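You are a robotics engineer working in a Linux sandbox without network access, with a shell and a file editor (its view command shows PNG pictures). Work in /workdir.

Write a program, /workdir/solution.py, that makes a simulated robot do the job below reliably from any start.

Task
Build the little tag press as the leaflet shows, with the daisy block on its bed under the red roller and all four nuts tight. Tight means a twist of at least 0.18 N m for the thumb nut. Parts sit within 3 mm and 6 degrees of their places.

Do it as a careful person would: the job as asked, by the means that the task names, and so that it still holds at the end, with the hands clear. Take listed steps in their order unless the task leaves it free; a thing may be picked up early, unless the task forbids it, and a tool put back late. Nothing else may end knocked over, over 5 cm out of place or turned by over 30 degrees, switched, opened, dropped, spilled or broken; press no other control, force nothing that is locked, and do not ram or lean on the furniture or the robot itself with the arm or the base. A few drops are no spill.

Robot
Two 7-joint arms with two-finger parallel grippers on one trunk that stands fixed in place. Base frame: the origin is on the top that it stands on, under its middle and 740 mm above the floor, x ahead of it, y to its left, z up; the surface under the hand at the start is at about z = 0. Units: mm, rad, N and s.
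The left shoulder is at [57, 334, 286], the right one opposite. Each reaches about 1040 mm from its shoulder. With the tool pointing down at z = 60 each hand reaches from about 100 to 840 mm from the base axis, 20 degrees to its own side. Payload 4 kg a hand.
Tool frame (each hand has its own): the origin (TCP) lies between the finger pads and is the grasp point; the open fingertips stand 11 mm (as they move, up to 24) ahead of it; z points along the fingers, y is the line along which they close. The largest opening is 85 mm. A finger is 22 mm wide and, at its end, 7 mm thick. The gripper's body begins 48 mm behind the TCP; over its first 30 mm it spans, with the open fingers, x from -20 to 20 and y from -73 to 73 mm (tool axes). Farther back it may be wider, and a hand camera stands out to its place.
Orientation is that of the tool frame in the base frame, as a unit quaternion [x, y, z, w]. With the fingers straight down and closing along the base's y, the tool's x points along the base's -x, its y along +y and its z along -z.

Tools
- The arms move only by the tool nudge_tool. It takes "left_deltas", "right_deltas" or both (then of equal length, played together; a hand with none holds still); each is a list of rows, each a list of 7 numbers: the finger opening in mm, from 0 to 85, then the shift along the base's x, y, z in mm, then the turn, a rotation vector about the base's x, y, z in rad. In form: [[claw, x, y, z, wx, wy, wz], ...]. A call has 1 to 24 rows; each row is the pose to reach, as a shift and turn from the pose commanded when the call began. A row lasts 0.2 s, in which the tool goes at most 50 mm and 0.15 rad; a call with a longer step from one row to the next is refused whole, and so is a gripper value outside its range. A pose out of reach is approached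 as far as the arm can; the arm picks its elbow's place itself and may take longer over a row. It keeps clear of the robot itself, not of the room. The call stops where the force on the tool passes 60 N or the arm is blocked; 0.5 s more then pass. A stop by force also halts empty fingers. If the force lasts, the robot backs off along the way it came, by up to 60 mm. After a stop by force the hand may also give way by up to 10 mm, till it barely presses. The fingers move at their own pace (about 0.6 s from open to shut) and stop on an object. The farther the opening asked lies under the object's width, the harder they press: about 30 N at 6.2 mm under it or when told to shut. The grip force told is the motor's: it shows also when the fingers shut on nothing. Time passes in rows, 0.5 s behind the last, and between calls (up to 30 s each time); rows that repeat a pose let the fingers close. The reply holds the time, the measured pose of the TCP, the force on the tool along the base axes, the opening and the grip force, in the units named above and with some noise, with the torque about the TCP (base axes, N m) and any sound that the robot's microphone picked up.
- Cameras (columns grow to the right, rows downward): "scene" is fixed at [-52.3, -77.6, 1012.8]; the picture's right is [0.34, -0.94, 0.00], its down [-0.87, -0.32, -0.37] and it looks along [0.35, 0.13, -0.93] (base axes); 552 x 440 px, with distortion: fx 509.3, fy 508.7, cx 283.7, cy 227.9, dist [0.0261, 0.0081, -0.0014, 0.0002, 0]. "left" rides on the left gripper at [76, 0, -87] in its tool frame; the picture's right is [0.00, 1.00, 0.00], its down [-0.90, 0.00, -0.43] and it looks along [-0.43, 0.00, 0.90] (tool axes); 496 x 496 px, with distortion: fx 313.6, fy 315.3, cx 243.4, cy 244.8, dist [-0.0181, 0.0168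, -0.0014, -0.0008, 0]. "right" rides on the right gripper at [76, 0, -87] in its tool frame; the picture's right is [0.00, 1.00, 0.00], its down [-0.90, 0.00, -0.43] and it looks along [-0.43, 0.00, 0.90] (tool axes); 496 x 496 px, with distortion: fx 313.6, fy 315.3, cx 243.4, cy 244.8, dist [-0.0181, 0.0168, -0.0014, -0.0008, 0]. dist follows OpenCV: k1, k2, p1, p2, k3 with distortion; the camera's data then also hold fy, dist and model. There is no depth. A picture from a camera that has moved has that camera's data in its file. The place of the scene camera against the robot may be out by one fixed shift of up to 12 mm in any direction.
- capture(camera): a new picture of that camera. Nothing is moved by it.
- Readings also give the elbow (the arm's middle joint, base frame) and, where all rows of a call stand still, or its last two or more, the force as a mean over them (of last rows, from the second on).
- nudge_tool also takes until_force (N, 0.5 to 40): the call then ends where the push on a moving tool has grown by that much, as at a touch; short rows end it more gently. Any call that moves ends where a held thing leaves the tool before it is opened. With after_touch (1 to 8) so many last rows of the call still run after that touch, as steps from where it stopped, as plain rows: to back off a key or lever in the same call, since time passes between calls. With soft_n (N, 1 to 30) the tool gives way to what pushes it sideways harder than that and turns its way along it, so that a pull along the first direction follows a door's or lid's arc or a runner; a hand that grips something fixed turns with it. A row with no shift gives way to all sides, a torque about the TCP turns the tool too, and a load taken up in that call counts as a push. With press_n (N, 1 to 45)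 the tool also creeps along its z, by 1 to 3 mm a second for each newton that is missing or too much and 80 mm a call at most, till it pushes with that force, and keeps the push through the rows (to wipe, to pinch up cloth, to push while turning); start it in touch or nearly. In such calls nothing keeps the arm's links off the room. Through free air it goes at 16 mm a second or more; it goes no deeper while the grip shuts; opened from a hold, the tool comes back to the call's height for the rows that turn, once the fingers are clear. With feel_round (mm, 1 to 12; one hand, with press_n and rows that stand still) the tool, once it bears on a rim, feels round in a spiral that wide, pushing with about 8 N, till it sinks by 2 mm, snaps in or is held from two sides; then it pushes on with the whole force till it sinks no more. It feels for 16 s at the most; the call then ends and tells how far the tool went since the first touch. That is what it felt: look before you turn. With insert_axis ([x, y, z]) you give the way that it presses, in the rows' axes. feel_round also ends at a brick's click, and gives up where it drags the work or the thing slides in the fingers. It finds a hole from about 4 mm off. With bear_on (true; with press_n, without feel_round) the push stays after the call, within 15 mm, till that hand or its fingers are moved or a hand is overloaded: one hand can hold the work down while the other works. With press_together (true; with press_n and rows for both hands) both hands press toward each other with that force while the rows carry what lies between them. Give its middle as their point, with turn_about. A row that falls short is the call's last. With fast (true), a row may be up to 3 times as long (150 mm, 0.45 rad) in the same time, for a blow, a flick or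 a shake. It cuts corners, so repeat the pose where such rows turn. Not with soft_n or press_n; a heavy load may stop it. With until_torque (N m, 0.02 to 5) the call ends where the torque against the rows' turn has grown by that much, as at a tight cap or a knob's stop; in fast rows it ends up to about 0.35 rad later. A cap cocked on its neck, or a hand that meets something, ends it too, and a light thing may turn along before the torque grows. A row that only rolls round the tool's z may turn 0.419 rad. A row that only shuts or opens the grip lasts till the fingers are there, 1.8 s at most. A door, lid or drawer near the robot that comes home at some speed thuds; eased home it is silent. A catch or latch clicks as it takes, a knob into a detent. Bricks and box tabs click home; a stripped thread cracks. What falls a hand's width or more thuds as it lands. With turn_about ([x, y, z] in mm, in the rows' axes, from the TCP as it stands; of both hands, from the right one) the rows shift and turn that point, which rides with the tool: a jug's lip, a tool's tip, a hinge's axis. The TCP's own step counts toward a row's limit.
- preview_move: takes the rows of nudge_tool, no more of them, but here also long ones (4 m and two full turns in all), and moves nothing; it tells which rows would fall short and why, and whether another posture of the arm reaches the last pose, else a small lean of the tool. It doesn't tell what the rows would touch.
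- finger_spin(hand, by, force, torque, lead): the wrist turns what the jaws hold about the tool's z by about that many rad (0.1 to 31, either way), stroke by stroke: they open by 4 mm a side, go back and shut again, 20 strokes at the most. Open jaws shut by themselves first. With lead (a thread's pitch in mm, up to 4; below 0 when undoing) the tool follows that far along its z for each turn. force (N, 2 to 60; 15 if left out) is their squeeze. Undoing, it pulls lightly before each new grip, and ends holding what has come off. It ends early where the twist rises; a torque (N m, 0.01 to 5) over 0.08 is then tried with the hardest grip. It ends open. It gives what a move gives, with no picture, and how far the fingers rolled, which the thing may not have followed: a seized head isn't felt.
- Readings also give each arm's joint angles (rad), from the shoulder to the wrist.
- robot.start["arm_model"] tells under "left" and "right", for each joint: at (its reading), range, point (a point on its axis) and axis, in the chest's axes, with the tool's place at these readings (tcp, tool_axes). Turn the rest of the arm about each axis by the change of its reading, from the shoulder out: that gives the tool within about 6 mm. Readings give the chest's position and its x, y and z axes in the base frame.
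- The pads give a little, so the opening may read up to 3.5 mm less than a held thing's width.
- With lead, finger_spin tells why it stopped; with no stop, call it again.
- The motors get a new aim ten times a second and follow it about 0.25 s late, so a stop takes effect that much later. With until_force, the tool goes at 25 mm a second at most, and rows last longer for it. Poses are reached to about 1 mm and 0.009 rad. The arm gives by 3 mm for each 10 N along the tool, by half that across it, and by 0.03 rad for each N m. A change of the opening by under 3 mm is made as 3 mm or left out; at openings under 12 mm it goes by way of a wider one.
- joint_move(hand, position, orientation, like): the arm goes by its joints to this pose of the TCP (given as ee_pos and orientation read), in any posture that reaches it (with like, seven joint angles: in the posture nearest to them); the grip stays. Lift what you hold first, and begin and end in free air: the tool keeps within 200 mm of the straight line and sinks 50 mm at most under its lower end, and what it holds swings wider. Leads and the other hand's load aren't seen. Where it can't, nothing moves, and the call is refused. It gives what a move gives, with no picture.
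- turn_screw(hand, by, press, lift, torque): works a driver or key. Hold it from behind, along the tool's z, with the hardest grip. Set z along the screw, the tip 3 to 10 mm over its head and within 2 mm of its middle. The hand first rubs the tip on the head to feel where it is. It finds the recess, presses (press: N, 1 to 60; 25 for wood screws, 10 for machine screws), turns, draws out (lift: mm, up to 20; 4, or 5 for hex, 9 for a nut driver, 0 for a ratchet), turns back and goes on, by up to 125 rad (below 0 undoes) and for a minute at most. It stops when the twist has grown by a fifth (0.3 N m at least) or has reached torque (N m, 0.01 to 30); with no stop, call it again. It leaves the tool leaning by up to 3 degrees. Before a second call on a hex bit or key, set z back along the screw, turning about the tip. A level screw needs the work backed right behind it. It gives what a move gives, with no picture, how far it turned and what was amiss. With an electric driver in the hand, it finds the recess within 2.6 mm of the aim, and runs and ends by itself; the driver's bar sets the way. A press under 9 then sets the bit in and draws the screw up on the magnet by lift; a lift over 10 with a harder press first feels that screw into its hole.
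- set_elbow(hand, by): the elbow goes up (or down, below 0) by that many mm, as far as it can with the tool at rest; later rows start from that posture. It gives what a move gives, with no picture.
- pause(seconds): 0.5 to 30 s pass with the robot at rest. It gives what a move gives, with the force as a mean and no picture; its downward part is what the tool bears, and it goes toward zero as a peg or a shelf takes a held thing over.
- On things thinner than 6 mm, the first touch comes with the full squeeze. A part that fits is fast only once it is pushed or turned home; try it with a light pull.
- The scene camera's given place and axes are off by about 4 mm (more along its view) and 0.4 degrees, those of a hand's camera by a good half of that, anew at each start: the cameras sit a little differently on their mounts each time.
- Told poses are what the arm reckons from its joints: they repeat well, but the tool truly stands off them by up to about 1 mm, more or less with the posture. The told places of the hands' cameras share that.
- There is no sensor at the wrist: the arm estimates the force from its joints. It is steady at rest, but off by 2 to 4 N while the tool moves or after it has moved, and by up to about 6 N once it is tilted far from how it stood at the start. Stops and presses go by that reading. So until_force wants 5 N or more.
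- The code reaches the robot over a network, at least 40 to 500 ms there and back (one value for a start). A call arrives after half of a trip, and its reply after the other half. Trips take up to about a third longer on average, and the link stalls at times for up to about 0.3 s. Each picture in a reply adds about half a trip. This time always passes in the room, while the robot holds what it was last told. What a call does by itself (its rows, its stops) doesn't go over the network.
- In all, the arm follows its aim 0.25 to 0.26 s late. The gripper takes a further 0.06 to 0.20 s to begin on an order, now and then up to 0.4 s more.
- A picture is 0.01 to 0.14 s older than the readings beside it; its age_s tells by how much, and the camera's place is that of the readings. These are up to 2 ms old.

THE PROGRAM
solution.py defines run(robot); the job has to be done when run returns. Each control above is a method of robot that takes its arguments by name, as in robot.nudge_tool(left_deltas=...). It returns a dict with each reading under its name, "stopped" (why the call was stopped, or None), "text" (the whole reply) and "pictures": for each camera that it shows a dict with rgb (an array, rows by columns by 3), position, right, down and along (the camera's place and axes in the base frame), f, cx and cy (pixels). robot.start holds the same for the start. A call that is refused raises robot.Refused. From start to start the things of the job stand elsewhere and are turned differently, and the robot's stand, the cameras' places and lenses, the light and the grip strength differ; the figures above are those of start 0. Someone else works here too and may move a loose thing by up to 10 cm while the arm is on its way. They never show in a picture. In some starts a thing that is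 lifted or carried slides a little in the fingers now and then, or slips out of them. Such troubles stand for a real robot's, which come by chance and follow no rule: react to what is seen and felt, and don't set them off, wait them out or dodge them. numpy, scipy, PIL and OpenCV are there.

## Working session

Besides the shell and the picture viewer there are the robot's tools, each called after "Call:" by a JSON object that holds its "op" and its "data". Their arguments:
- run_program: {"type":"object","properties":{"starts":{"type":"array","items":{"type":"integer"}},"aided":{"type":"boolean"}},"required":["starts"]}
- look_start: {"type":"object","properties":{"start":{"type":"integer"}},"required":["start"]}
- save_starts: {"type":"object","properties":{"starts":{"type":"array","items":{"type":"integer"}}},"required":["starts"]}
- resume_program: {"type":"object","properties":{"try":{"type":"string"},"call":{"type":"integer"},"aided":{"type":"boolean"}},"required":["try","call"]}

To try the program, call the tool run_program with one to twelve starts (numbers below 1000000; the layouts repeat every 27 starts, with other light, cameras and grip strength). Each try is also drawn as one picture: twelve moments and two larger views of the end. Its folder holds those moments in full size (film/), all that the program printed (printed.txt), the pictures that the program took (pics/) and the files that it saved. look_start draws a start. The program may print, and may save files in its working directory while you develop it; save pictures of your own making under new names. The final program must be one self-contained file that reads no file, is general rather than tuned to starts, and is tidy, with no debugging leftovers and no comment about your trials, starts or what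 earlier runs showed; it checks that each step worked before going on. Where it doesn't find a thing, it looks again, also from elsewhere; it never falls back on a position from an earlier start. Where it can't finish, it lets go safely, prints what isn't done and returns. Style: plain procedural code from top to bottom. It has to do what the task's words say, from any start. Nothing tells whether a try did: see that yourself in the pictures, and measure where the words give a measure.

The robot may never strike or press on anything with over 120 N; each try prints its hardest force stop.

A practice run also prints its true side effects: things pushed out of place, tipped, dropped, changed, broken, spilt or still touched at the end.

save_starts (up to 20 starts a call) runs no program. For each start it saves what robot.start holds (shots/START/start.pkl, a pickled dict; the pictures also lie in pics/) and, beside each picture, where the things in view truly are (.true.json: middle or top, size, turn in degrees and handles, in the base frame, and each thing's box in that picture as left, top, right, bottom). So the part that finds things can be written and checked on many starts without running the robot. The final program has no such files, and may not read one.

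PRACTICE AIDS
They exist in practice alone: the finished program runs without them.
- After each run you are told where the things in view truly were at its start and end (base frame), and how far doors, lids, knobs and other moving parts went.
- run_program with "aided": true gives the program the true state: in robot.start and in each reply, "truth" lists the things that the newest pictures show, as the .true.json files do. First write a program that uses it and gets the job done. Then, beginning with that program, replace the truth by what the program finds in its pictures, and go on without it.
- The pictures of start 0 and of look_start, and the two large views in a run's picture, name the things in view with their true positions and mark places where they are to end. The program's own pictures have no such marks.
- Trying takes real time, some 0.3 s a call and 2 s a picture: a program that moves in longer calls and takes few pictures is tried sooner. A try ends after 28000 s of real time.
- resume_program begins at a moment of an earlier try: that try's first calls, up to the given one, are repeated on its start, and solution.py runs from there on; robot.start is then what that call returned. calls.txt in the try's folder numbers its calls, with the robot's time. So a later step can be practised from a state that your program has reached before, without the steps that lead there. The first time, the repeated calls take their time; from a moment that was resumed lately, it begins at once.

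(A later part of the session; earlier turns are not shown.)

```bash
cd /workdir && cat src/d_find.py src/e_arm.py
```

```text
# ---------------------------------------------------------------- finding things in pictures

# Ranges of warmth, pinkness and brightness, as log ratios to the table's colour.
COLOURS = {
    "table": ((-0.08, 0.08), (-0.07, 0.07), (-0.7, 0.5)), "base": ((0.06, 0.3), (-0.08, 0.08), (-2, -0.25)),
    "frame": ((0.25, 0.88), (0.28, 1), (-1.3, 0.5)), "rubber": ((0.8, 1.6), (0.3, 0.9), (-1.5, 0.3)),
    "bearing": ((0.2, 0.58), (-0.16, 0.02), (-0.75, 0.6)), "pressure": ((0.13, 0.42), (-0.1, 0.1), (-2.5, -0.4)),
    "bar": ((0.09, 0.36), (-0.09, 0.07), (-0.45, 0.9)), "steel": ((0.09, 0.42), (-0.06, 0.17), (-0.7, 0.9)),
    "bed": ((0.16, 0.42), (-0.08, 0.05), (-0.05, 0.8)), "daisy": ((0.42, 1), (-0.27, -0.02), (-0.9, 0.4)),
    "nut": ((0.45, 2.2), (-1.2, -0.21), (-1.4, 0.8)),
}


def tones(view):
    """The picture as warmth, pinkness and brightness against the table, the bluest large thing in it."""
    if "tones" not in view:
        logs = np.log(view["image"] + 4)
        grid = np.mgrid[4:logs.shape[1]:8, 4:logs.shape[0]:8].reshape(2, -1).T
        ground = on_level(view, grid, 0)
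        near = (np.abs(ground[:, 0] - 435) < 430) & (np.abs(ground[:, 1]) < 600)
        shown = silhouette(view, view["blockers"])[grid[:, 1], grid[:, 0]] == 0
        colours = logs[grid[:, 1], grid[:, 0]][shown & near if (shown & near).sum() > 200 else shown]
        colours = colours[colours.mean(1) > np.percentile(colours.mean(1), 15)]
        order = np.argsort(colours[:, 2] - colours[:, 0])
        logs -= np.median(colours[order[int(0.75 * len(order)):int(0.97 * len(order))]], 0)
        view["tones"] = logs @ np.array([[1, 1, 1 / 3], [0, -2, 1 / 3], [-1, 1, 1 / 3]], np.float32)
    return view["tones"]


def colour_map(view, kind, others=()):
    """1 where the picture has this kind's colour, -1 where it has not, 0 where the fingers or these others show."""
    low, high = np.transpose(COLOURS[kind])
    mask = cv2.inRange(tones(view), low, high)
    if kind in ("base", "pressure"):
        mask |= cv2.inRange(tones(view), (-0.2, -0.15, -5), (0.45, 0.15, -0.9))
    result = cv2.medianBlur(mask, 3) / np.float32(127.5) - 1
    result[silhouette(view, [*view["blockers"], *others]) > 0] = 0
    return result


def window(view, colours, kind, frame, size=72):
    """A small view round a thing, and the colour map as that view sees it."""
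    middle = apply(frame, MODELS[kind]["middle"])
    scale = 0.3 * size * np.linalg.norm(middle - view["camera"][:3, 3]) / (view["focal"][0] * MODELS[kind]["radius"])
    offset = size / 2 - scale * project(view, middle)
    small = cv2.warpAffine(colours, np.c_[scale * np.eye(2), offset], (size, size))
    return {**view, "focal": view["focal"] * scale, "centre": view["centre"] * scale + offset, "rgb": small}, small


def stencil(view, kind, frame):
    """Weights that are positive on a thing's coloured body and negative on a rim round it."""
    solids = MODELS[kind]["solids"]
    inside = silhouette(view, [({"solids": solids[:1] if kind == "rubber" else solids}, frame)])
    rim = cv2.dilate(inside, np.ones((7, 7), np.uint8)) - inside
    return np.float32(0.6 * inside / max(inside.sum(), 1) - 0.4 * rim / max(rim.sum(), 1))


def colour_match(view, colours, kind, frame):
    small_view, small = window(view, colours, kind, frame)
    return float((stencil(small_view, kind, frame) * small).sum())


def slide_onto_colour(view, colours, kind, frame):
    """Shifts a thing level to where its silhouette best covers its colour. Returns the match and the pose."""
    small_view, small = window(view, colours, kind, frame)
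    scores = cv2.matchTemplate(np.pad(small, 14), stencil(small_view, kind, frame), cv2.TM_CCORR)
    _, best, _, corner = cv2.minMaxLoc(scores)
    middle = apply(frame, MODELS[kind]["middle"])
    moved = on_level(small_view, project(small_view, middle) + corner - 14, middle[2])[0]
    return best, pose(moved - middle) @ frame


def settle(view, kind, frame, others=(), slack=4.0, lean=1e-4):
    """Fits a resting thing to the picture. Returns its pose and the share of its edges that were found."""
    middle = pose(apply(frame, MODELS[kind]["middle"]))
    spin = 1e-4 if kind == "nut" and abs(frame[2, 2]) > 0.9 else slack / 40
    spread = (slack, slack, 0.02 + 30 * lean, lean, lean, spin)
    scale = view["focal"][0] / distance(middle, view["camera"])
    reach = np.clip(slack * scale, 2.5, 8)
    motion, share, count = fit([view], [(MODELS[kind], frame)], spread, middle, others,
                               (reach, 0.7 * reach, max(0.5 * reach, 2), 2, 2, 1.5))
    return motion @ frame, share * min(1, count / 40)


def patches(colours):
    """The area and centre of each coloured patch, also of those that hang on another by a thin neck."""
    found = []
    for neck in (1, 5, 11):
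        mask = cv2.morphologyEx(np.uint8(colours > 0), cv2.MORPH_OPEN, np.ones((neck, neck), np.uint8))
        _, _, boxes, centres = cv2.connectedComponentsWithStats(mask)
        for area, centre in zip(boxes[1:, 4], centres[1:]):
            if area > 25 and all(np.linalg.norm(centre - other) > 0.4 * area ** 0.5 for _, other in found):
                found.append((area, centre))
    return found


def sightings(view, kind, rests, others=(), wanted=lambda place: True):
    """Things of this kind that the picture may show, in these resting poses, as (merit, pose), the best first."""
    colours, shape = colour_map(view, kind, others), MODELS[kind]
    found = []
    for area, centre in patches(colours):
        for rest in rests:
            height = apply(rest, shape["middle"])[2]
            place = on_level(view, centre, height)[0]
            scale = view["focal"][0] / np.linalg.norm(place - view["camera"][:3, 3])
            if not (0.12 < area / (scale * shape["radius"]) ** 2 < 9 and wanted(place)):
                continue
            standing = abs(rest[2, 2]) > 0.9
            yaws = [0] if kind == "nut" and standing else np.arange(0, PI if standing else 2 * PI, PI / 12)
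            centred = pose(-apply(rest, shape["middle"])) @ rest
            tried = [slide_onto_colour(view, colours, kind, pose(place, yaw * UP) @ centred) for yaw in yaws]
            for match, frame in sorted(tried, key=lambda entry: -entry[0])[:2]:
                if match > 0.3:
                    frame = slide_onto_colour(view, colours, kind, frame)[1]
                    frame, share = settle(view, kind, frame, others)
                    found.append((share * colour_match(view, colours, kind, frame), frame))
    return sorted(found, key=lambda entry: -entry[0])


def well_shown(view, kind, frame, others=()):
    """Whether most of a thing would be in this picture."""
    points = apply(frame, MODELS[kind]["edges"][::7, :3])
    shown = in_picture(view, project(view, points)) & ((points - view["camera"][:3, 3]) @ view["camera"][:3, 2] > 30)
    return shown.mean() > 0.7 and (shown & ~hidden(points, view["camera"][:3, 3], [*view["blockers"], *others])).mean() > 0.7


def best_sightings(views, kind, rests, others=(), wanted=lambda place: True):
    """The sightings of a kind in several pictures, each judged in all pictures that should show it."""
    found = sorted((entry for view in views for entry in sightings(view, kind, rests, others, wanted)),
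                   key=lambda entry: -entry[0])
    colours = [colour_map(view, kind, others) for view in views]
    judged = []
    for merit, frame in found:
        if merit < 0.35 * found[0][0] or any(distance(frame, other) < 15 for _, other in judged):
            continue
        merits = [merit]
        for view, colour in zip(views, colours):
            if well_shown(view, kind, frame, others):
                fitted, share = settle(view, kind, frame, others)
                merits.append(max(share * colour_match(view, colour, kind, fitted), 0))
        judged.append(((max(merits) + sum(merits[1:]) / (len(merits) - 0.5)) / 2, frame))
    return sorted(judged, key=lambda entry: -entry[0])


def colour_volume(views, kind, corner, size, others):
    """Rates the voxels of a box from -1 to 1 by how well the pictures agree that this kind's colour is there."""
    points = corner + VOXEL * np.moveaxis(np.indices(size), 0, -1).reshape(size[0], -1, 3)
    twins = [thing for thing in others if thing[0] is MODELS[kind]]
    votes = []
    for view in views:
        pixels = project(view, points)
        ahead = (points - view["camera"][:3, 3]) @ view["camera"][:3, 2] > 50
        votes.append(sample(colour_map(view, kind, twins), pixels).clip(-1, 1) * (in_picture(view, pixels) & ahead))
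    likely = np.max(votes, 0) > 0.3
    for view, vote in zip(views, votes):
        vote[likely] *= ~hidden(points[likely], view["camera"][:3, 3], others)
    return np.where(likely, np.mean(votes + np.minimum(votes, 0), 0).clip(-1, 1), -1).reshape(size)


def coloured_body(kind):
    """Some points of a part that have its colour, about the part's middle."""
    cloud = MODELS[kind]["cloud"] - MODELS[kind]["middle"]
    cloud = cloud[np.abs(cloud[:, 0]) < 38] if kind in ("steel", "rubber") else cloud
    return cloud[np.random.default_rng(0).permutation(len(cloud))[:120]]


def poses_in_volume(volume, corner, kind, middle):
    """Poses of any tilt near a middle that put a part where the volume is rated best, by a random climb."""
    random, body, shape = np.random.default_rng(0), 0.92 * coloured_body(kind), MODELS[kind]
    turns, middles = Rotation.random(3000, random).as_matrix(), middle + random.normal(0, shape["radius"] / 6, (3000, 3))
    ratings = np.full(len(turns), -np.inf)
    for stride in np.geomspace(0.3, 0.03, 40):
        new_turns = Rotation.from_rotvec(random.normal(0, stride, middles.shape)).as_matrix() @ turns
        new_middles = middles + random.normal(0, 16 * stride, middles.shape)
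        cells = (new_turns @ body.T + (new_middles - corner)[:, :, None]) / VOXEL
        new_ratings = map_coordinates(volume, cells.swapaxes(0, 1), order=1, cval=-1).mean(1)
        better = new_ratings > ratings
        turns[better], middles[better], ratings[better] = new_turns[better], new_middles[better], new_ratings[better]
        kept = np.argsort(-ratings)[:max(300, int(0.8 * len(ratings)))]
        turns, middles, ratings = turns[kept], middles[kept], ratings[kept]
    spreads = (turns * (shape["half"] / shape["radius"]) ** 2) @ turns.swapaxes(1, 2)
    features = np.c_[spreads.reshape(-1, 9) / 0.06, middles / 5]
    chosen = []
    for k in np.flatnonzero(ratings > max(0.05, ratings[0] - 0.25)):
        if len(chosen) < 16 and all(np.linalg.norm(features[k] - features[other]) > 1 for other in chosen):
            chosen.append(k)
    return [pose(middles[k], Rotation.from_matrix(turns[k]).as_rotvec()) @ pose(turn=(flip, 0, 0)) @ pose(-shape["middle"])
            for k in chosen for flip in (0, PI)]


def coloured_places(views, kind, near, reach, others):
    """The colour volume round a place, its corner, and the middles of its clumps, the best first."""
    corner = np.array([near[0] - reach, near[1] - reach, 0])
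    volume = colour_volume(views, kind, corner, (2 * reach // VOXEL, 2 * reach // VOXEL, 200 // VOXEL), others)
    sigma = MODELS[kind]["radius"] / (2.5 * VOXEL)
    density = gaussian_filter(np.maximum(volume - 0.3, 0), sigma, mode="constant")
    peaks = np.argwhere((density == maximum_filter(density, 7)) & (density > max(0.01, 0.25 * density.max())))
    return volume, corner, sorted(corner + VOXEL * peaks, key=lambda peak: -density[tuple((peak - corner).astype(int) // VOXEL)])


def evidence(views, kind, frame, others):
    """How far the edges found outweigh those missed, and the share found times the share of right colour."""
    weight = found = count = coloured = 0
    points = apply(frame, coloured_body(kind) + MODELS[kind]["middle"])
    for view in views:
        motion, share, samples = fit([view], [(MODELS[kind], frame)], (1, 1, 1, 0.004, 0.004, 0.01), None, others, (2.5, 2, 1.5))
        pixels = project(view, apply(motion, points))
        shown = in_picture(view, pixels) & ~hidden(points, view["camera"][:3, 3], [*others, *view["blockers"]])
        coloured += (sample(colour_map(view, kind), pixels[None])[0][shown] > 0).sum()
        weight, found, count = weight + shown.sum(), found + share * samples, count + samples
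    return found - 0.5 * count, found / max(count, 60) * min(1, 0.3 + coloured / max(weight, 1))


def fit_freely(views, kind, frame, others):
    middle = pose(apply(frame, MODELS[kind]["middle"]))
    for reaches in ((8, 6, 5, 4, 3, 3), (4, 3, 2.5, 2, 2, 2)):
        frame = fit(views, [(MODELS[kind], frame)], (4, 4, 4, 0.15, 0.15, 0.15), middle, others, reaches)[0] @ frame
    return frame


def seen_through(views, points):
    """For each point: 1 if some picture shows the table behind it, -1 if they show only other things, else 0."""
    bare, covered = np.zeros(points.shape[:-1], bool), np.zeros(points.shape[:-1], bool)
    for view in views:
        pixels = project(view, points)
        ahead = (points - view["camera"][:3, 3]) @ view["camera"][:3, 2] > 50
        colour = sample(colour_map(view, "table"), pixels) * (in_picture(view, pixels) & ahead)
        bare |= colour > 0.5
        covered |= colour < -0.5
    return np.where(bare, 1, -covered.astype(int))


def cell_of(points):
    """The indices into the ground map of these places."""
    cells = np.round((np.asarray(points)[..., :2] - GROUND[0, 0, :2]) / CELL).astype(int)
    return tuple(np.moveaxis(np.clip(cells, 0, np.array(GROUND.shape[:2]) - 1), -1, 0))


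def find_leaflet(views, base):
    """The pose of the leaflet's foot edge, x pointing away from the base, which it faces."""
    ranges = np.arange(0, 2 * PI, 0.05), np.arange(90, 450, 8), np.arange(-450, 451, 12)
    yaws, ahead, aside = (axis.ravel() for axis in np.meshgrid(*ranges))
    forward = np.c_[np.cos(yaws), np.sin(yaws)]
    sideways = forward[:, ::-1] * (-1, 1)
    feet = base[:2, 3] + ahead[:, None] * forward + aside[:, None] * sideways
    scores = np.zeros(len(feet))
    for height in (0, 80, 160):
        clear = seen_through(views, GROUND + height * UP)
        probes = [(14, y, -1) for y in range(-195, 196, 39)] + [(-14, y, 1) for y in range(-195, 196, 39)]
        probes += [(x, a * y, sign) for x in (14, 35) for a in BOTH for y, sign in ((196, -1), (226, 1))]
        for x, y, sign in probes:
            scores += sign * clear[cell_of(feet + (x + height * LEAFLET_LEAN) * forward + y * sideways)]
    best = scores.argmax()
    rough = flat(*feet[best], yaws[best])
    near = sorted(views, key=lambda view: len(visible_edges(view, MODELS["leaflet"], rough)))[-3:]
    offsets = itertools.product((0, 10, 20), (-14, 0, 14), (-0.04, 0, 0.04), near)
    fitted = [settle(view, "leaflet", rough @ flat(x, y, yaw), slack=8)[0] for x, y, yaw, view in offsets]
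    return max(fitted, key=lambda frame: sum(settle(view, "leaflet", frame, slack=2)[1] for view in near))


CELL, VOXEL = 5, 4
GROUND = np.dstack([*np.mgrid[-150:1100:CELL, -800:800:CELL], np.zeros((1250 // CELL, 1600 // CELL))])
LEAFLET_LEAN = 150 / 263


# ---------------------------------------------------------------- the arms

UPPER_ARM, FOREARM, WRIST = 420.8, 314.4, 309.5
SIDE = {"left": 1, "right": -1}
SWIVELS = (0.3, 0.0, 0.6, -0.3)


def shoulder(hand):
    point = state["start"]["arm_model"][hand]["point"]
    return np.add(state["start"]["chest position"], (point[0][0], point[0][1], point[1][2]))


def euler_angles(matrices):
    return [np.arctan2(matrices[:, 1, 2], matrices[:, 0, 2]), np.arccos(np.clip(matrices[:, 2, 2], -1, 1)),
            np.arctan2(matrices[:, 2, 1], -matrices[:, 2, 0])]


def swivelled(hand, tools, swivel):
    """For tool poses with the elbow swung outward by swivel: joint angles, elbow, and room to the joints' limits."""
    side, root = SIDE[hand], shoulder(hand)
    lines = tools[:, :3, 3] - WRIST * tools[:, :3, 2] - root
    span = np.linalg.norm(lines, axis=1, keepdims=True)
    length, lines = np.clip(span, 150, UPPER_ARM + FOREARM - 1), unit(lines)
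    along = (UPPER_ARM ** 2 - FOREARM ** 2 + length ** 2) / (2 * length)
    upward = unit(UP - lines[:, 2:] * lines)
    outward = np.cos(swivel) * upward + np.sin(swivel) * side * np.cross(upward, lines)
    upper = (along * lines + np.sqrt(UPPER_ARM ** 2 - along ** 2) * outward) / UPPER_ARM
    lower = (length * lines - UPPER_ARM * upper) / FOREARM
    hinge = unit(np.cross(upper, lower))
    first = euler_angles(np.stack([np.cross(hinge, upper), hinge, upper], 2))
    last = euler_angles(np.stack([np.cross(hinge, lower), hinge, lower], 1) @ tools[:, :3, :3] * (-1, -1, 1))
    bend = np.arccos(np.clip((upper * lower).sum(1), -1, 1))
    joints = np.column_stack([*first, bend, *last]) * (-side, 1, side, 1, side, 1, side)
    low, high = np.transpose(state["start"]["arm_model"][hand]["range"])
    stretch = (UPPER_ARM + FOREARM - 8 - span[:, 0]) / 100
    return joints, root + UPPER_ARM * upper, np.minimum(np.minimum(joints - low, high - joints).min(1), stretch)


def postures(hand, tools):
    """The roomiest posture for each tool pose: joint angles, elbow, and room to the limits (below 0: out of reach)."""
    tools = np.reshape(tools, (-1, 4, 4))
    joints, elbows, rooms = map(np.array, zip(*(swivelled(hand, tools, swivel) for swivel in SWIVELS)))
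    best = np.minimum(rooms, 0.25).argmax(0), np.arange(len(tools))
    return joints[best], elbows[best], np.minimum(rooms[best], rooms[1, :] + 0.2)


def command(name, **arguments):
    reply = getattr(state["robot"], name)(**arguments)
    if "left_ee_pos" in reply:
        state["reply"] = reply
        if state["load"] and ("left the tool" in str(reply["stopped"]) or reading(state["hand"], "opening") < 8):
            raise Slipped
    return reply


def reading(hand, name):
    return state["reply"][f"{hand}_{name}"]


def tool_pose(hand):
    return pose(reading(hand, "ee_pos"), Rotation.from_quat(reading(hand, "orientation")).as_rotvec())


def look(hand):
    picture = command("capture", camera=hand)["pictures"][hand]
    return {**hand_view(picture, reading(hand, "ee_pos"), reading(hand, "opening"), state["mount"][hand]), "hand": hand}


def swing_to(hand, tool):
    """Goes by the joints to a pose high in free air. Tells whether the tool came there."""
    try:
        command("joint_move", hand=hand, position=tool[:3, 3].tolist(), like=postures(hand, tool)[0][0].tolist(),
                orientation=Rotation.from_matrix(tool[:3, :3]).as_quat().tolist())
    except state["robot"].Refused:
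        return False
    return distance(tool_pose(hand), tool) < 15


def between(start, end, parts):
    """Poses at these parts of the straight way from start to end."""
    turn, shift, attitude = turn_between(start, end), end[:3, 3] - start[:3, 3], pose(-start[:3, 3]) @ start
    return [pose(start[:3, 3] + shift * part, turn * part) @ attitude for part in parts]


def as_rows(start, poses, claw):
    return [[float(claw), *(goal[:3, 3] - start[:3, 3]).tolist(), *turn_between(start, goal).tolist()] for goal in poses]


def in_steps(poses, step, turn):
    """Evenly spaced poses along these corners, at most step mm and turn rad apart."""
    spans = [max(distance(a, b) / step, np.linalg.norm(turn_between(a, b)) / turn, 1e-6) for a, b in zip(poses, poses[1:])]
    marks = np.interp(np.linspace(0, sum(spans), int(sum(spans)) + 2)[1:], np.cumsum([0, *spans]), range(len(poses)))
    legs = np.minimum(marks.astype(int), len(spans) - 1)
    return [between(poses[leg], poses[leg + 1], [mark - leg])[0] for leg, mark in zip(legs, marks)]


def move(hand, goals, step=40.0, **options):
    """Goes through these poses in straight lines. Tells whether the tool came to the last one."""
    poses = [tool_pose(hand)]
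    poses += in_steps([*poses, *goals], step, 0.125)
    while len(poses) > 1:
        count = 1 + sum(1 for _ in itertools.takewhile(
            lambda tool: np.linalg.norm(turn_between(poses[0], tool)) < 1.6, poses[2:24]))
        rows = as_rows(poses[0], poses[1:count + 1] + [poses[count]], state["claw"][hand])
        reply = command("nudge_tool", **{hand + "_deltas": rows}, **options)
        poses = poses[count:]
        off = inverse(poses[0]) @ tool_pose(hand)
        if reply["stopped"] or distance(off, pose()) > 5 or np.linalg.norm(turn_between(off, pose())) > 0.06:
            note("move ends", extras(reply), vec(off))  #DEV
            return False
        if not options and step > 30:
            raise_elbow(hand)
    return True


def raise_elbow(hand):
    """Brings the elbow, which sinks as the tool turns, back to the height that the plans count on."""
    sunk = postures(hand, tool_pose(hand))[1][0, 2] - reading(hand, "elbow")[2]
    if sunk > 45:
        before = tool_pose(hand), np.array(reading(hand, "elbow")), state["reply"]["t"]  #DEV
        command("set_elbow", hand=hand, by=float(sunk))
        note("elbow up", sunk, np.array(reading(hand, "elbow")) - before[1], vec(inverse(before[0]) @ tool_pose(hand)), state["reply"]["t"] - before[2])  #DEV


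def set_claw(hand, opening):
    state["claw"][hand] = float(np.clip(opening, 0, 85))
    command("nudge_tool", **{hand + "_deltas": [[state["claw"][hand], 0, 0, 0, 0, 0, 0]]})
    return reading(hand, "opening")
```

```bash
cd /workdir && cat src/f_room.py src/g_grips.py
```

```text
# ---------------------------------------------------------------- keeping clear of things

# The hand behind its fingers, as boxes in the tool frame (x, y and z ranges), mirrored in y.
HAND_BOXES = [((-41, 41), (0, 41), (-160, -72)), ((-58, 0), (0, 23), (-123, -82)), ((0, 103), (0, 19), (-118, -80)),
              ((0, 88), (0, 48), (-181, -132)), ((-49, 49), (0, 49), (-350, -160))]
LINK_RADIUS = 52


def place_of(part):
    return part["pose"] if part["seat"] is None else state["press"] @ part["seat"]


def press_things(but=None):
    built = [part for part in state["parts"] if part["seat"] is not None and part is not but]
    return [(MODELS["base"], state["press"])] + [(MODELS[part["kind"]], place_of(part)) for part in built]


def loose_things(but=None):
    loose = [part for part in state["parts"] if part["seat"] is None and part["pose"] is not None and part is not but]
    return [(MODELS[part["kind"]], part["pose"]) for part in loose]


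def tallest_loose_part():
    """How high the loose parts reach; one that isn't found yet may stand anywhere."""
    held = state["plan"]["part"] if state["load"] else None
    loose = [part for part in state["parts"] if part["seat"] is None and part is not held]
    return max([30] + [apply(pose() if part["pose"] is None else part["pose"], MODELS[part["kind"]]["corners"])[:, 2].max()
                       for part in loose])


def known_things(but=None):
    return press_things(but) + loose_things(but) + state["fixed"]


def parked(hand):
    return pointing_down(250, SIDE[hand] * 600, 430, SIDE[hand] * 3.6)


def obstacles(hand, things):
    """Spheres (x, y, z, radius) that cover these things and the other arm, which is parked while this one moves."""
    other = HANDS[hand == "left"]
    tool = parked(other)
    joints = [shoulder(other), postures(other, tool)[1][0], apply(tool, (0, 0, -WRIST)), apply(tool, (0, 0, -60))]
    arm = np.vstack([np.linspace(start, end, 10) for start, end in zip(joints, joints[1:])])
    points = np.vstack([state["fence"], *(apply(frame, shape["cloud"]) for shape, frame in things)])
    spheres = np.vstack([np.c_[points, np.full(len(points), 0.5)], np.c_[arm, np.repeat((60, 60, 105), 10)]])
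    return spheres, cKDTree(points)


def around(room, point, reach):
    """The spheres of a room that may lie within reach of a point."""
    spheres, tree = room
    return np.vstack([spheres[tree.query_ball_point(point, reach, return_sorted=False)], spheres[tree.n:]])


@functools.cache
def hand_boxes(opening):
    inner, tip = opening / 2, fingertip(opening)
    boxes = np.array([((-11, 11), (inner, inner + 7.5), (tip - 38, tip)),
                      ((-14, 14), (inner, inner + 21), (tip - 55, tip - 22)),
                      ((-21, 21), (0, min(74, inner + 48)), (-100, tip - 52)), *HAND_BOXES])
    return boxes.mean(2), (boxes[..., 1] - boxes[..., 0]) / 2


def box_gap(points, radii, middles, halves):
    """How near these spheres come to these boxes."""
    outside = np.maximum(np.abs(points[:, None] - middles) - halves, 0)
    return (np.sqrt((outside ** 2).sum(2)) - radii[:, None]).min(initial=30.0)


def lowest(tools, opening):
    """The height of the hand's lowest corner, for each tool pose."""
    middles, halves = hand_boxes(opening)
    slopes = tools[..., 2, :3]
    corners = slopes[..., [0, 2]] @ middles[:, [0, 2]].T - np.abs(slopes[..., 1:2]) * middles[:, 1] - np.abs(slopes) @ halves.T
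    return tools[..., 2, 3] + corners.min(-1)


def part_gap(kind, frame, room):
    shape = MODELS[kind]
    spheres = around(room, apply(frame, shape["middle"]), shape["radius"] + 30)
    local = (spheres[:, :3] - frame[:3, 3]) @ frame[:3, :3]
    return box_gap(local, spheres[:, 3], shape["middle"][None], shape["half"][None])


def clearance(hand, tool, elbow, opening, room, load=None):
    """How near the hand, the forearm and a load (its kind, and its pose in the tool frame) come to anything."""
    root, wrist = shoulder(hand), apply(tool, (0, 0, -WRIST))
    upper_arm = [[*(root + part * (elbow - root)), LINK_RADIUS] for part in (0.2, 0.4, 0.6)]
    spheres = np.vstack([around(room, apply(tool, (0, 0, -160)), 225), upper_arm])
    local = (spheres[:, :3] - tool[:3, 3]) @ tool[:3, :3]
    local[:, 1] = np.abs(local[:, 1])
    near = np.all(np.abs(local - (20, 0, -160)) < (110, 105, 220) + spheres[:, 3:], axis=1)
    gap = box_gap(local[near], spheres[near, 3], *hand_boxes(opening))
    spheres = around(room, (elbow + wrist) / 2, 200)
    along = np.clip((spheres[:, :3] - elbow) @ (wrist - elbow) / FOREARM ** 2, 0, 1)[:, None]
    apart = np.linalg.norm(spheres[:, :3] - elbow - along * (wrist - elbow), axis=1) - spheres[:, 3] - LINK_RADIUS
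    return min(gap, apart.min(), part_gap(load[0], tool @ load[1], room) if load else gap)


def underside(tools, opening, load):
    """The height of the lowest point of the hand and its load."""
    heights = lowest(tools, opening)
    if load is None:
        return heights
    corners = apply(load[1], MODELS[load[0]]["corners"])
    return np.minimum(heights, tools[..., 2, 3] + (tools[..., 2, :3] @ corners.T).min(-1))


def way_grid(hand, start, goal):
    """Tool poses by progress, height and sidestep: the tool circles its shoulder and turns as its wrist allows."""
    root, ends = shoulder(hand)[:2], (start, goal)
    offsets = np.array([end[:2, 3] for end in ends]) - root
    radii, bearings = np.linalg.norm(offsets, axis=1), np.arctan2(offsets[:, 1], offsets[:, 0])
    tilts = [Rotation.align_vectors([end[:3, 2]], [-UP])[0] for end in ends]
    yaws = [yaw_of(tilt.inv().as_matrix() @ end[:3, :3]) for tilt, end in zip(tilts, ends)]
    roll = postures(hand, goal)[0][0, 6] - reading(hand, "joint angles")[6]
    expected = bearings[1] - bearings[0] - SIDE[hand] * roll
    turn = expected + wrap(yaws[1] - yaws[0] - expected)
    length = np.hypot(radii[1] - radii[0], radii.max() * (bearings[1] - bearings[0]))
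    parts = np.linspace(0, 1, 3 + int(max(length / 25, abs(turn) / 0.18, (tilts[0].inv() * tilts[1]).magnitude() / 0.08)))
    leans = np.outer(1 - parts, tilts[0].as_rotvec()) + np.outer(parts, tilts[1].as_rotvec())
    headings = Rotation.from_rotvec(np.outer(yaws[0] + parts * turn, UP)) * Rotation.from_rotvec((PI, 0, 0))
    grid = np.tile(np.eye(4), (len(parts), len(WAY_HEIGHTS), len(WAY_SIDES), 1, 1))
    grid[..., :3, :3] = (Rotation.from_rotvec(leans) * headings).as_matrix()[:, None, None]
    radius = np.interp(parts, (0, 1), radii)[:, None, None] + WAY_SIDES
    bearing = np.interp(parts, (0, 1), bearings)[:, None, None]
    grid[..., 0, 3], grid[..., 1, 3] = root[0] + radius * np.cos(bearing), root[1] + radius * np.sin(bearing)
    grid[..., 2, 3] = WAY_HEIGHTS[:, None]
    return grid


def find_way(hand, start, goal, opening, load=None):
    """A clear way between two tool poses, high enough to pass over any loose part but no higher, or None."""
    room, grid = obstacles(hand, known_things()), way_grid(hand, start, goal)
    shape, grid = grid.shape[:3], grid.reshape(-1, 4, 4)
    first, last = (np.ravel_multi_index((step, np.abs(WAY_HEIGHTS - end[2, 3]).argmin(), np.abs(WAY_SIDES).argmin()), shape)
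                   for step, end in ((0, start), (shape[0] - 1, goal)))
    grid[first], grid[last] = start, goal
    _, elbows, slack = postures(hand, grid)
    heights = underside(grid, opening, load)
    floor = 14 + tallest_loose_part()
    tolls = 1 + heights / (100 if load else 400) + 20 * np.maximum(0.25 - slack, 0)
    usable = (slack > min(0.05, slack[first], slack[last]) - 0.01) & (heights > min(8, heights[first] - 1))
    nodes, links = np.indices(shape).reshape(3, -1).T, []
    for shift in itertools.product((0, 1), (-1, 0, 1), (-1, 0, 1)):
        source = np.flatnonzero(usable & np.all((nodes + shift >= 0) & (nodes + shift < shape), axis=1))
        target = np.ravel_multi_index((nodes[source] + shift).T, shape)
        too_low = (np.minimum(heights[source], heights[target]) < floor) & bool(shift[0] or shift[2])
        links.append(np.array([np.linalg.norm(shift) * (tolls[target] + 12 * too_low), source, target])[:, usable[target]])
    lengths, source, target = np.hstack(links)
    graph = csr_matrix((lengths, (source.astype(int), target.astype(int))), (len(grid), len(grid)))
    to_go = dijkstra(graph.T, indices=last)
    gap_at = functools.cache(lambda node: clearance(hand, grid[node], elbows[node], opening, room, load))
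    for margin in (22, 10, 3):
        needed = np.min([gap_at(end) - 1 + margin / 220 * np.linalg.norm(grid[:, :3, 3] - grid[end, :3, 3], axis=1)
                         for end in (first, last)], axis=0).clip(0, margin)
        nodes = cheapest_nodes(graph, to_go, first, last, lambda node: gap_at(node) > needed[node])
        if nodes:
            return list(grid[nodes])
    return None


def cheapest_nodes(graph, to_go, first, last, is_clear):
    """An A* search that tests a node for room only when it comes to it."""
    queue, came_from, tried = [(0.0, 0.0, first, None)], {}, set()
    while queue and last not in came_from:
        _, cost, node, previous = heapq.heappop(queue)
        if node in tried or np.isinf(to_go[node]):
            continue
        tried.add(node)
        if node in (first, last) or is_clear(node):
            came_from[node] = previous
            span = slice(graph.indptr[node], graph.indptr[node + 1])
            for new, length in zip(graph.indices[span].tolist(), graph.data[span].tolist()):
                if new not in tried:
                    heapq.heappush(queue, (cost + length + 1.4 * to_go[new], cost + length, new, node))
    nodes = [last] if last in came_from else []
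    while nodes and nodes[-1] != first:
        nodes.append(came_from[nodes[-1]])
    return nodes[::-1]


WAY_HEIGHTS = np.arange(30.0, 500, 22)
WAY_SIDES = np.arange(-250.0, 301, 25)


# ---------------------------------------------------------------- choosing grips

X, Y = np.eye(3)[:2]
SPOKES = [np.array([c, s, 0]) for c, s in circle(12)[:6]]

# The leaflet's steps: the kind of part and its seats in the base plate's frame.
STEPS = [
    ("frame", [flat(0, b * STUD[1], 0, 17) for b in BOTH]),
    ("steel", [flat(0, 0, PI / 2, 37)]),
    ("bed", [flat(0, 0, 0, 52)]),
    ("daisy", [flat(0, 0, 0, 62)]),
    ("bearing", [flat(0, b * STUD[1], 0, 47) for b in BOTH]),
    ("rubber", [flat(0, 0, PI / 2, 96)]),
    ("pressure", [flat(0, b * STUD[1], 0, 97.5) for b in BOTH]),
    ("bar", [flat(0, b * STUD[1], 0, 117) for b in BOTH]),
    ("nut", [flat(a * STUD[0], b * STUD[1], 0, 127) for a, b in ((1, 1), (-1, -1), (1, -1), (-1, 1))]),
]

# The height of a part's origin at which it begins to engage with the press.
ENTRY = {"frame": 138, "steel": 123, "bed": 60, "daisy": 66, "bearing": 117, "rubber": 123, "pressure": 117,
         "bar": 138, "nut": 138}

# Grips from above that leave the fingers room on the press: closing line, width, where the fingertips are,
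# how far above its seat the part has to be let go, and a cost for a weak hold.
SEAT_GRIPS = {
    "frame": [(X, 74, (0, 0, 75), 0, 0)], "steel": [(Y, 29, (0, 0, -10), 0, 0)], "rubber": [(Y, 32, (0, 0, -10), 0, 0)],
    "bed": [*((Y, 56, (a * 66, 0, 1.5), 5, 0) for a in BOTH), *((Y, 56, (a * 81, 0, 1.5), 0, 9) for a in BOTH),
            (X, 57, (0, 0, 10.7), 0, 14)],
    "daisy": [(X, 50, (0, 0, 6), 0, 0)], "bearing": [(Y, 22, (0, 0, 36), 0, 0)],
    "pressure": [(Y, 22, (0, 0, 10.5), 3.5, 0)], "bar": [(Y, 16, (0, 0, 2), 0, 0)],
    "nut": [(spoke, 26, (0, 0, 4), 5, 0) for spoke in SPOKES],
}

# Pinches that serve from any side, to fetch a part or to stand it up: closing line, width and the point held.
PINCHES = {
    "frame": [(X, 74, (0, 0, 62)), (X, 74, (0, 0, 80)), (Y, 16, (24, 0, 85)), (Y, 16, (-24, 0, 85))],
    "steel": [(Y, 29, (0, 0, 0))], "rubber": [(Y, 32, (0, 0, 0))],
    "bed": [(Y, 56, (x, 0, 5)) for x in (0, -30, 30)], "daisy": [(X, 50, (0, 0, 8)), (Y, 38, (0, 0, 8))],
    "bearing": [(Y, 22, (0, 0, 28)), (X, 30, (0, 0, 28))], "pressure": [(Y, 22, (0, 0, 10)), (X, 30, (0, 0, 10))],
    "bar": [(Y, 16, (0, 0, 5)), (X, 74, (0, 0, 5))], "nut": [(spoke, 26, (0, 0, 10)) for spoke in SPOKES],
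}

# The sides on which a part can lie, besides its foot.
SIDES_DOWN = {"frame": [(0, 1, 0.06), X], "steel": [], "rubber": [], "bed": [UP], "daisy": [UP, X, Y],
              "bearing": [Y, X, UP], "pressure": [Y, X, UP], "bar": [Y], "nut": [UP, Y]}

# The height of a roller's axis on the wooden rest.
ON_REST = {"steel": 21, "rubber": 21.7}

BACK_OFF = 70
RELAY_COST = 25


def resting_poses(kind, or_on_rest=False):
    turns = [pose(turn=Rotation.align_vectors([-UP], [down])[0].as_rotvec()) for down in (-UP, *SIDES_DOWN[kind])]
    rests = [raised(turn, -apply(turn, MODELS[kind]["corners"])[:, 2].min()) for turn in turns]
    return rests + [pose(ON_REST[kind] * UP)] if or_on_rest and kind in ON_REST else rests


def brought_to_rest(kind, frame):
    """A fitted pose without the spin that a round part can't show, and exactly at rest where it nearly is."""
    shape, turn = MODELS[kind], frame[:3, :3]
    if kind in ON_REST:
        side = unit(np.cross(UP, turn[:, 0]))
        turn = np.column_stack([turn[:, 0], side, np.cross(turn[:, 0], side)])
    elif kind == "nut":
        side = unit(np.cross(UP, turn[:, 2] + 1e-6 * X))
        turn = np.column_stack([side, np.cross(turn[:, 2], side), turn[:, 2]])
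    frame = pose(apply(frame, shape["middle"]), Rotation.from_matrix(turn).as_rotvec()) @ pose(-shape["middle"])
    for rest, a in itertools.product(resting_poses(kind, True), BOTH):
        tilt = np.cross(turn @ (rest[2, :3] * (a, a, 1)), UP)
        level = turn[2] @ (rest[2, :3] * (a, a, 1)) > np.cos(min(0.14, 3 / shape["radius"]))
        middle, height = apply(frame, shape["middle"]), apply(rest, shape["middle"])[2]
        if level and abs(middle[2] - height) < 3:
            return pose((*middle[:2], height), tilt) @ pose(-middle) @ frame
    return frame


def stands_upright(part):
    """Whether a part stands as it is to sit in the press, on the table or the rollers' rest."""
    heights = [rest[2, 3] for rest in resting_poses(part["kind"], True) if rest[2, 2] > 0.99]
    return part["pose"][2, 2] > 0.9999 and min(abs(part["pose"][2, 3] - height) for height in heights) < 0.3


def grip_pose(closing, approach, width, tips):
    result = pose(tips - fingertip(width) * approach)
    result[:3, :3] = np.column_stack([np.cross(closing, approach), closing, approach])
    return result


@functools.cache
def grips(kind):
    """All grips on a kind of part: tool poses in its frame, widths, costs, and letting-go heights (-1: no seat grip)."""
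    rows = [(grip_pose(a * closing, -UP, width, np.array(tips)), width, cost, above)
            for closing, width, tips, above, cost in SEAT_GRIPS[kind] for a in BOTH]
    angles = np.radians(np.add.outer((0, 90, 180, 270), (0, 10, 20, 35, 45, 55, 70, 80))).ravel()
    cloud = MODELS[kind]["cloud"]
    for (closing, width, point), a, angle, depth in itertools.product(PINCHES[kind], BOTH, angles, (-4, -1, 2, 5, 10)):
        approach = apply(pose(turn=closing * angle), -UP)
        grip = grip_pose(a * closing, approach, width, point + depth * approach)
        local = apply(inverse(grip), cloud)
        local[:, 1] = np.abs(local[:, 1])
        if box_gap(local, np.zeros(len(local)), *(half[2:] for half in hand_boxes(width))) > 4:
            off_centre = np.linalg.norm(point - MODELS[kind]["middle"])
            rows.append((grip, width, 3 + 0.7 * max(0, 7 - depth) + 0.12 * off_centre, -1))
    return [np.array(column) for column in zip(*rows)]


def backed_off(tool, length=BACK_OFF):
    return tool @ pose((0, 0, -length))


def open_width(width):
    return min(85, width + 13)


def strain(hand, *tools):
    """A cost for how near these poses bring the arm to its limits; infinite where one is out of reach."""
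    slack = np.min([postures(hand, each)[2] for each in tools], axis=0)
    return np.where(slack > 0.04, 30 * np.maximum(0.3 - slack, 0) + 2 * np.maximum(0.6 - slack, 0), np.inf)


def reach_costs(kind, place):
    """For each hand and grip, the cost of using it on a part at this place, not counting things in the way."""
    poses, widths, base_costs, _ = grips(kind)
    tools, costs = place @ poses, np.full((len(HANDS), len(poses)), np.inf)
    tilt = np.arccos(np.clip(-tools[:, 2, 2], -1, 1))
    usable = (tilt < 1.03) & (np.abs(tools[:, 2, 1]) < 0.45)
    for width in np.unique(widths):
        usable[widths == width] &= lowest(tools[widths == width], width) > 0.9
    for row, hand in enumerate(HANDS if usable.any() else ()):
        some = tools[usable]
        costs[row, usable] = (base_costs + 5 * tilt)[usable] + strain(hand, some, backed_off(some), raised(some, 40))
    return costs


def grip_gap(hand, tool, width, room):
    """The least clearance of the hand on its way in to a grip and up from it."""
    tools = np.array([tool, *(backed_off(tool, length) for length in (15, 40, BACK_OFF)), raised(tool, 30)])
    gaps = []
    for each, elbow, opening in zip(tools, postures(hand, tools)[1], [open_width(width)] * 4 + [width]):
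        gaps.append(clearance(hand, each, elbow, opening, room))
        if gaps[-1] < 0.3:
            break
    return min(gaps)


def seat_choices(hand, kind, seat, in_hand):
    """The equal ways round in which a held part can go into its seat, as (cost, seat), the best first."""
    turns = 12 if kind == "nut" else 2
    seats = np.array([seat @ flat(0, 0, 2 * PI * k / turns) for k in range(turns)])
    tools = state["press"] @ seats @ inverse(in_hand)
    costs = strain(hand, tools, raised(tools, max(ENTRY[kind], 130) + 30 - seat[2, 3]))
    room = obstacles(hand, state["fixed"])
    gaps = np.array([clearance(hand, tool, elbow, 85, room) for tool, elbow in zip(tools, postures(hand, tools)[1])])
    costs += np.where(gaps > 8, 0.2 * np.maximum(30 - gaps, 0), np.inf)
    return [(costs[k], seats[k]) for k in np.argsort(costs) if np.isfinite(costs[k])]


def relay_places(part, place):
    """Poses on a few bare spots of the table, well apart, in which a part can be set down."""
    shape = MODELS[part["kind"]]
    points = np.vstack([apply(frame, thing["cloud"])[:, :2] for thing, frame in known_things(part)])
    free = np.minimum(state["bare"], cKDTree(points).query(GROUND[..., :2], distance_upper_bound=100)[0])
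    spots = GROUND[::4, ::4][free[::4, ::4] > 20]
    stands = [flat(0, 0, yaw) @ pose(-apply(rest, shape["middle"]) * (1, 1, 0)) @ rest for yaw in np.arange(12) * PI / 6
              for rest in resting_poses(part["kind"]) if rest[2, 2] > place[2, 2] - 0.97]
    footprints = [np.unique(np.round(apply(stand, shape["cloud"]) * (0.1, 0.1, 0)), axis=0) * 10 for stand in stands]
    rooms = np.array([free[cell_of(spots[:, None] + footprint)].min(1) for footprint in footprints])
    costs = np.linalg.norm(spots - state["press"][:3, 3], axis=1) + 0.5 * np.linalg.norm(spots - place[:3, 3], axis=1)
    costs += 4 * np.maximum(200 - spots[:, 0], 0) - 5 * np.minimum(rooms, 70).mean(0)
    costs[rooms.max(0) < 15] = np.inf
    left, right = (np.maximum(np.abs(np.linalg.norm((spots - shoulder(hand))[:, :2], axis=1) - 470) - 170, 0)
                   for hand in HANDS)
    places = []
    for awkward in (left + right, left, left + right, right) * 3:
        k = np.argmin(costs + 4 * awkward)
        if np.isfinite(costs[k]):
            places += [pose(spots[k]) @ stand for stand, room in zip(stands, rooms[:, k]) if room >= 15]
            costs[np.linalg.norm(spots - spots[k], axis=1) < 80] = np.inf
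    return places


def cheapest_chain(costs, seat_costs, direct):
    """The cheapest way from place 0 to the seat, as its cost and its (place, grip) pairs.

    costs holds, for each place, the cost of each grip there; seat_costs that of seating with each grip.
    Unless direct, the part is set down at least once.
    """
    value = seat_costs
    for _ in range(4):
        to_go = (costs + value).min(1) + RELAY_COST
        to_go[0] = np.inf
        by_table = (costs + to_go[:, None]).min(0)
        value = np.minimum(seat_costs, by_table)
    totals = costs[0] + (value if direct else by_table)
    chain = [(0, totals.argmin())]
    while len(chain) < 12:
        grip = chain[-1][1]
        if seat_costs[grip] <= by_table[grip] and (direct or len(chain) > 1):
            break
        place = (costs[:, grip] + to_go).argmin()
        chain += [(place, grip), (place, (costs[place] + value).argmin())]
    return totals.min(), chain


def finished_press():
    return [(MODELS[kind], state["press"] @ seat) for kind, seats in STEPS for seat in seats]


def seating_costs(kind, seat):
    """For each hand and grip, the cost of putting a part into this seat with it. With no seat, any grip will do."""
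    poses, _, _, heights = grips(kind)
    if seat is None:
        return np.zeros(len(HANDS) * len(poses))
    return np.array([min([cost for cost, _ in seat_choices(hand, kind, seat, inverse(grip))], default=np.inf)
                     if height >= 0 else np.inf for hand in HANDS for grip, height in zip(poses, heights)])


def plan_grip(part, seat, relay=False, direct=True, in_the_way=()):
    """How best to take a part and, where it can't go straight to its seat, where to set it down. Or None."""
    kind = part["kind"]
    poses, widths, _, heights = grips(kind)
    places = [part["pose"], *(relay_places(part, part["pose"]) if relay else ())]
    rooms = [{hand: obstacles(hand, [*known_things(part), *more]) for hand in HANDS} for more in (in_the_way, finished_press())]
    seat_costs = seating_costs(kind, seat)
    costs = np.array([reach_costs(kind, place).ravel() for place in places])
    checked = np.zeros(costs.shape, bool)
    for hand, tool in part["failed"]:
        alike = np.linalg.norm(((places[0] @ poses - tool) * (60, 60, 60, 0.3))[:, :3], axis=(1, 2)) < 12
        costs[0].reshape(len(HANDS), -1)[HANDS.index(hand), alike] += 12
    while True:
        total, chain = cheapest_chain(costs, seat_costs, direct)
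        unchecked = [link for link in chain if not checked[link]]
        if np.isinf(total) or not unchecked:
            break
        if len(places) > 1 and not checked[0].any():
            unchecked = [(0, grip) for grip in np.flatnonzero(np.isfinite(costs[0]))]
        for place, grip in unchecked:
            hand, k = HANDS[grip // len(poses)], grip % len(poses)
            gap = grip_gap(hand, places[place] @ poses[k], widths[k], rooms[min(place, 1)][hand])
            costs[place, grip] += 0.8 * max(12 - gap, 0) if gap > (5 if place else 0.3) else np.inf
            costs[place, grip] += 1.5 * (place == 0 and hand != state["hand"])
            checked[place, grip] = True
    if np.isinf(total):
        return None
    row, k = divmod(chain[0][1], len(poses))
    return {"cost": total, "part": part, "from": places[0], "relay": places[chain[1][0]] if len(chain) > 1 else None,
            "hand": HANDS[row], "grip": poses[k], "width": widths[k], "let go": heights[k]}
```

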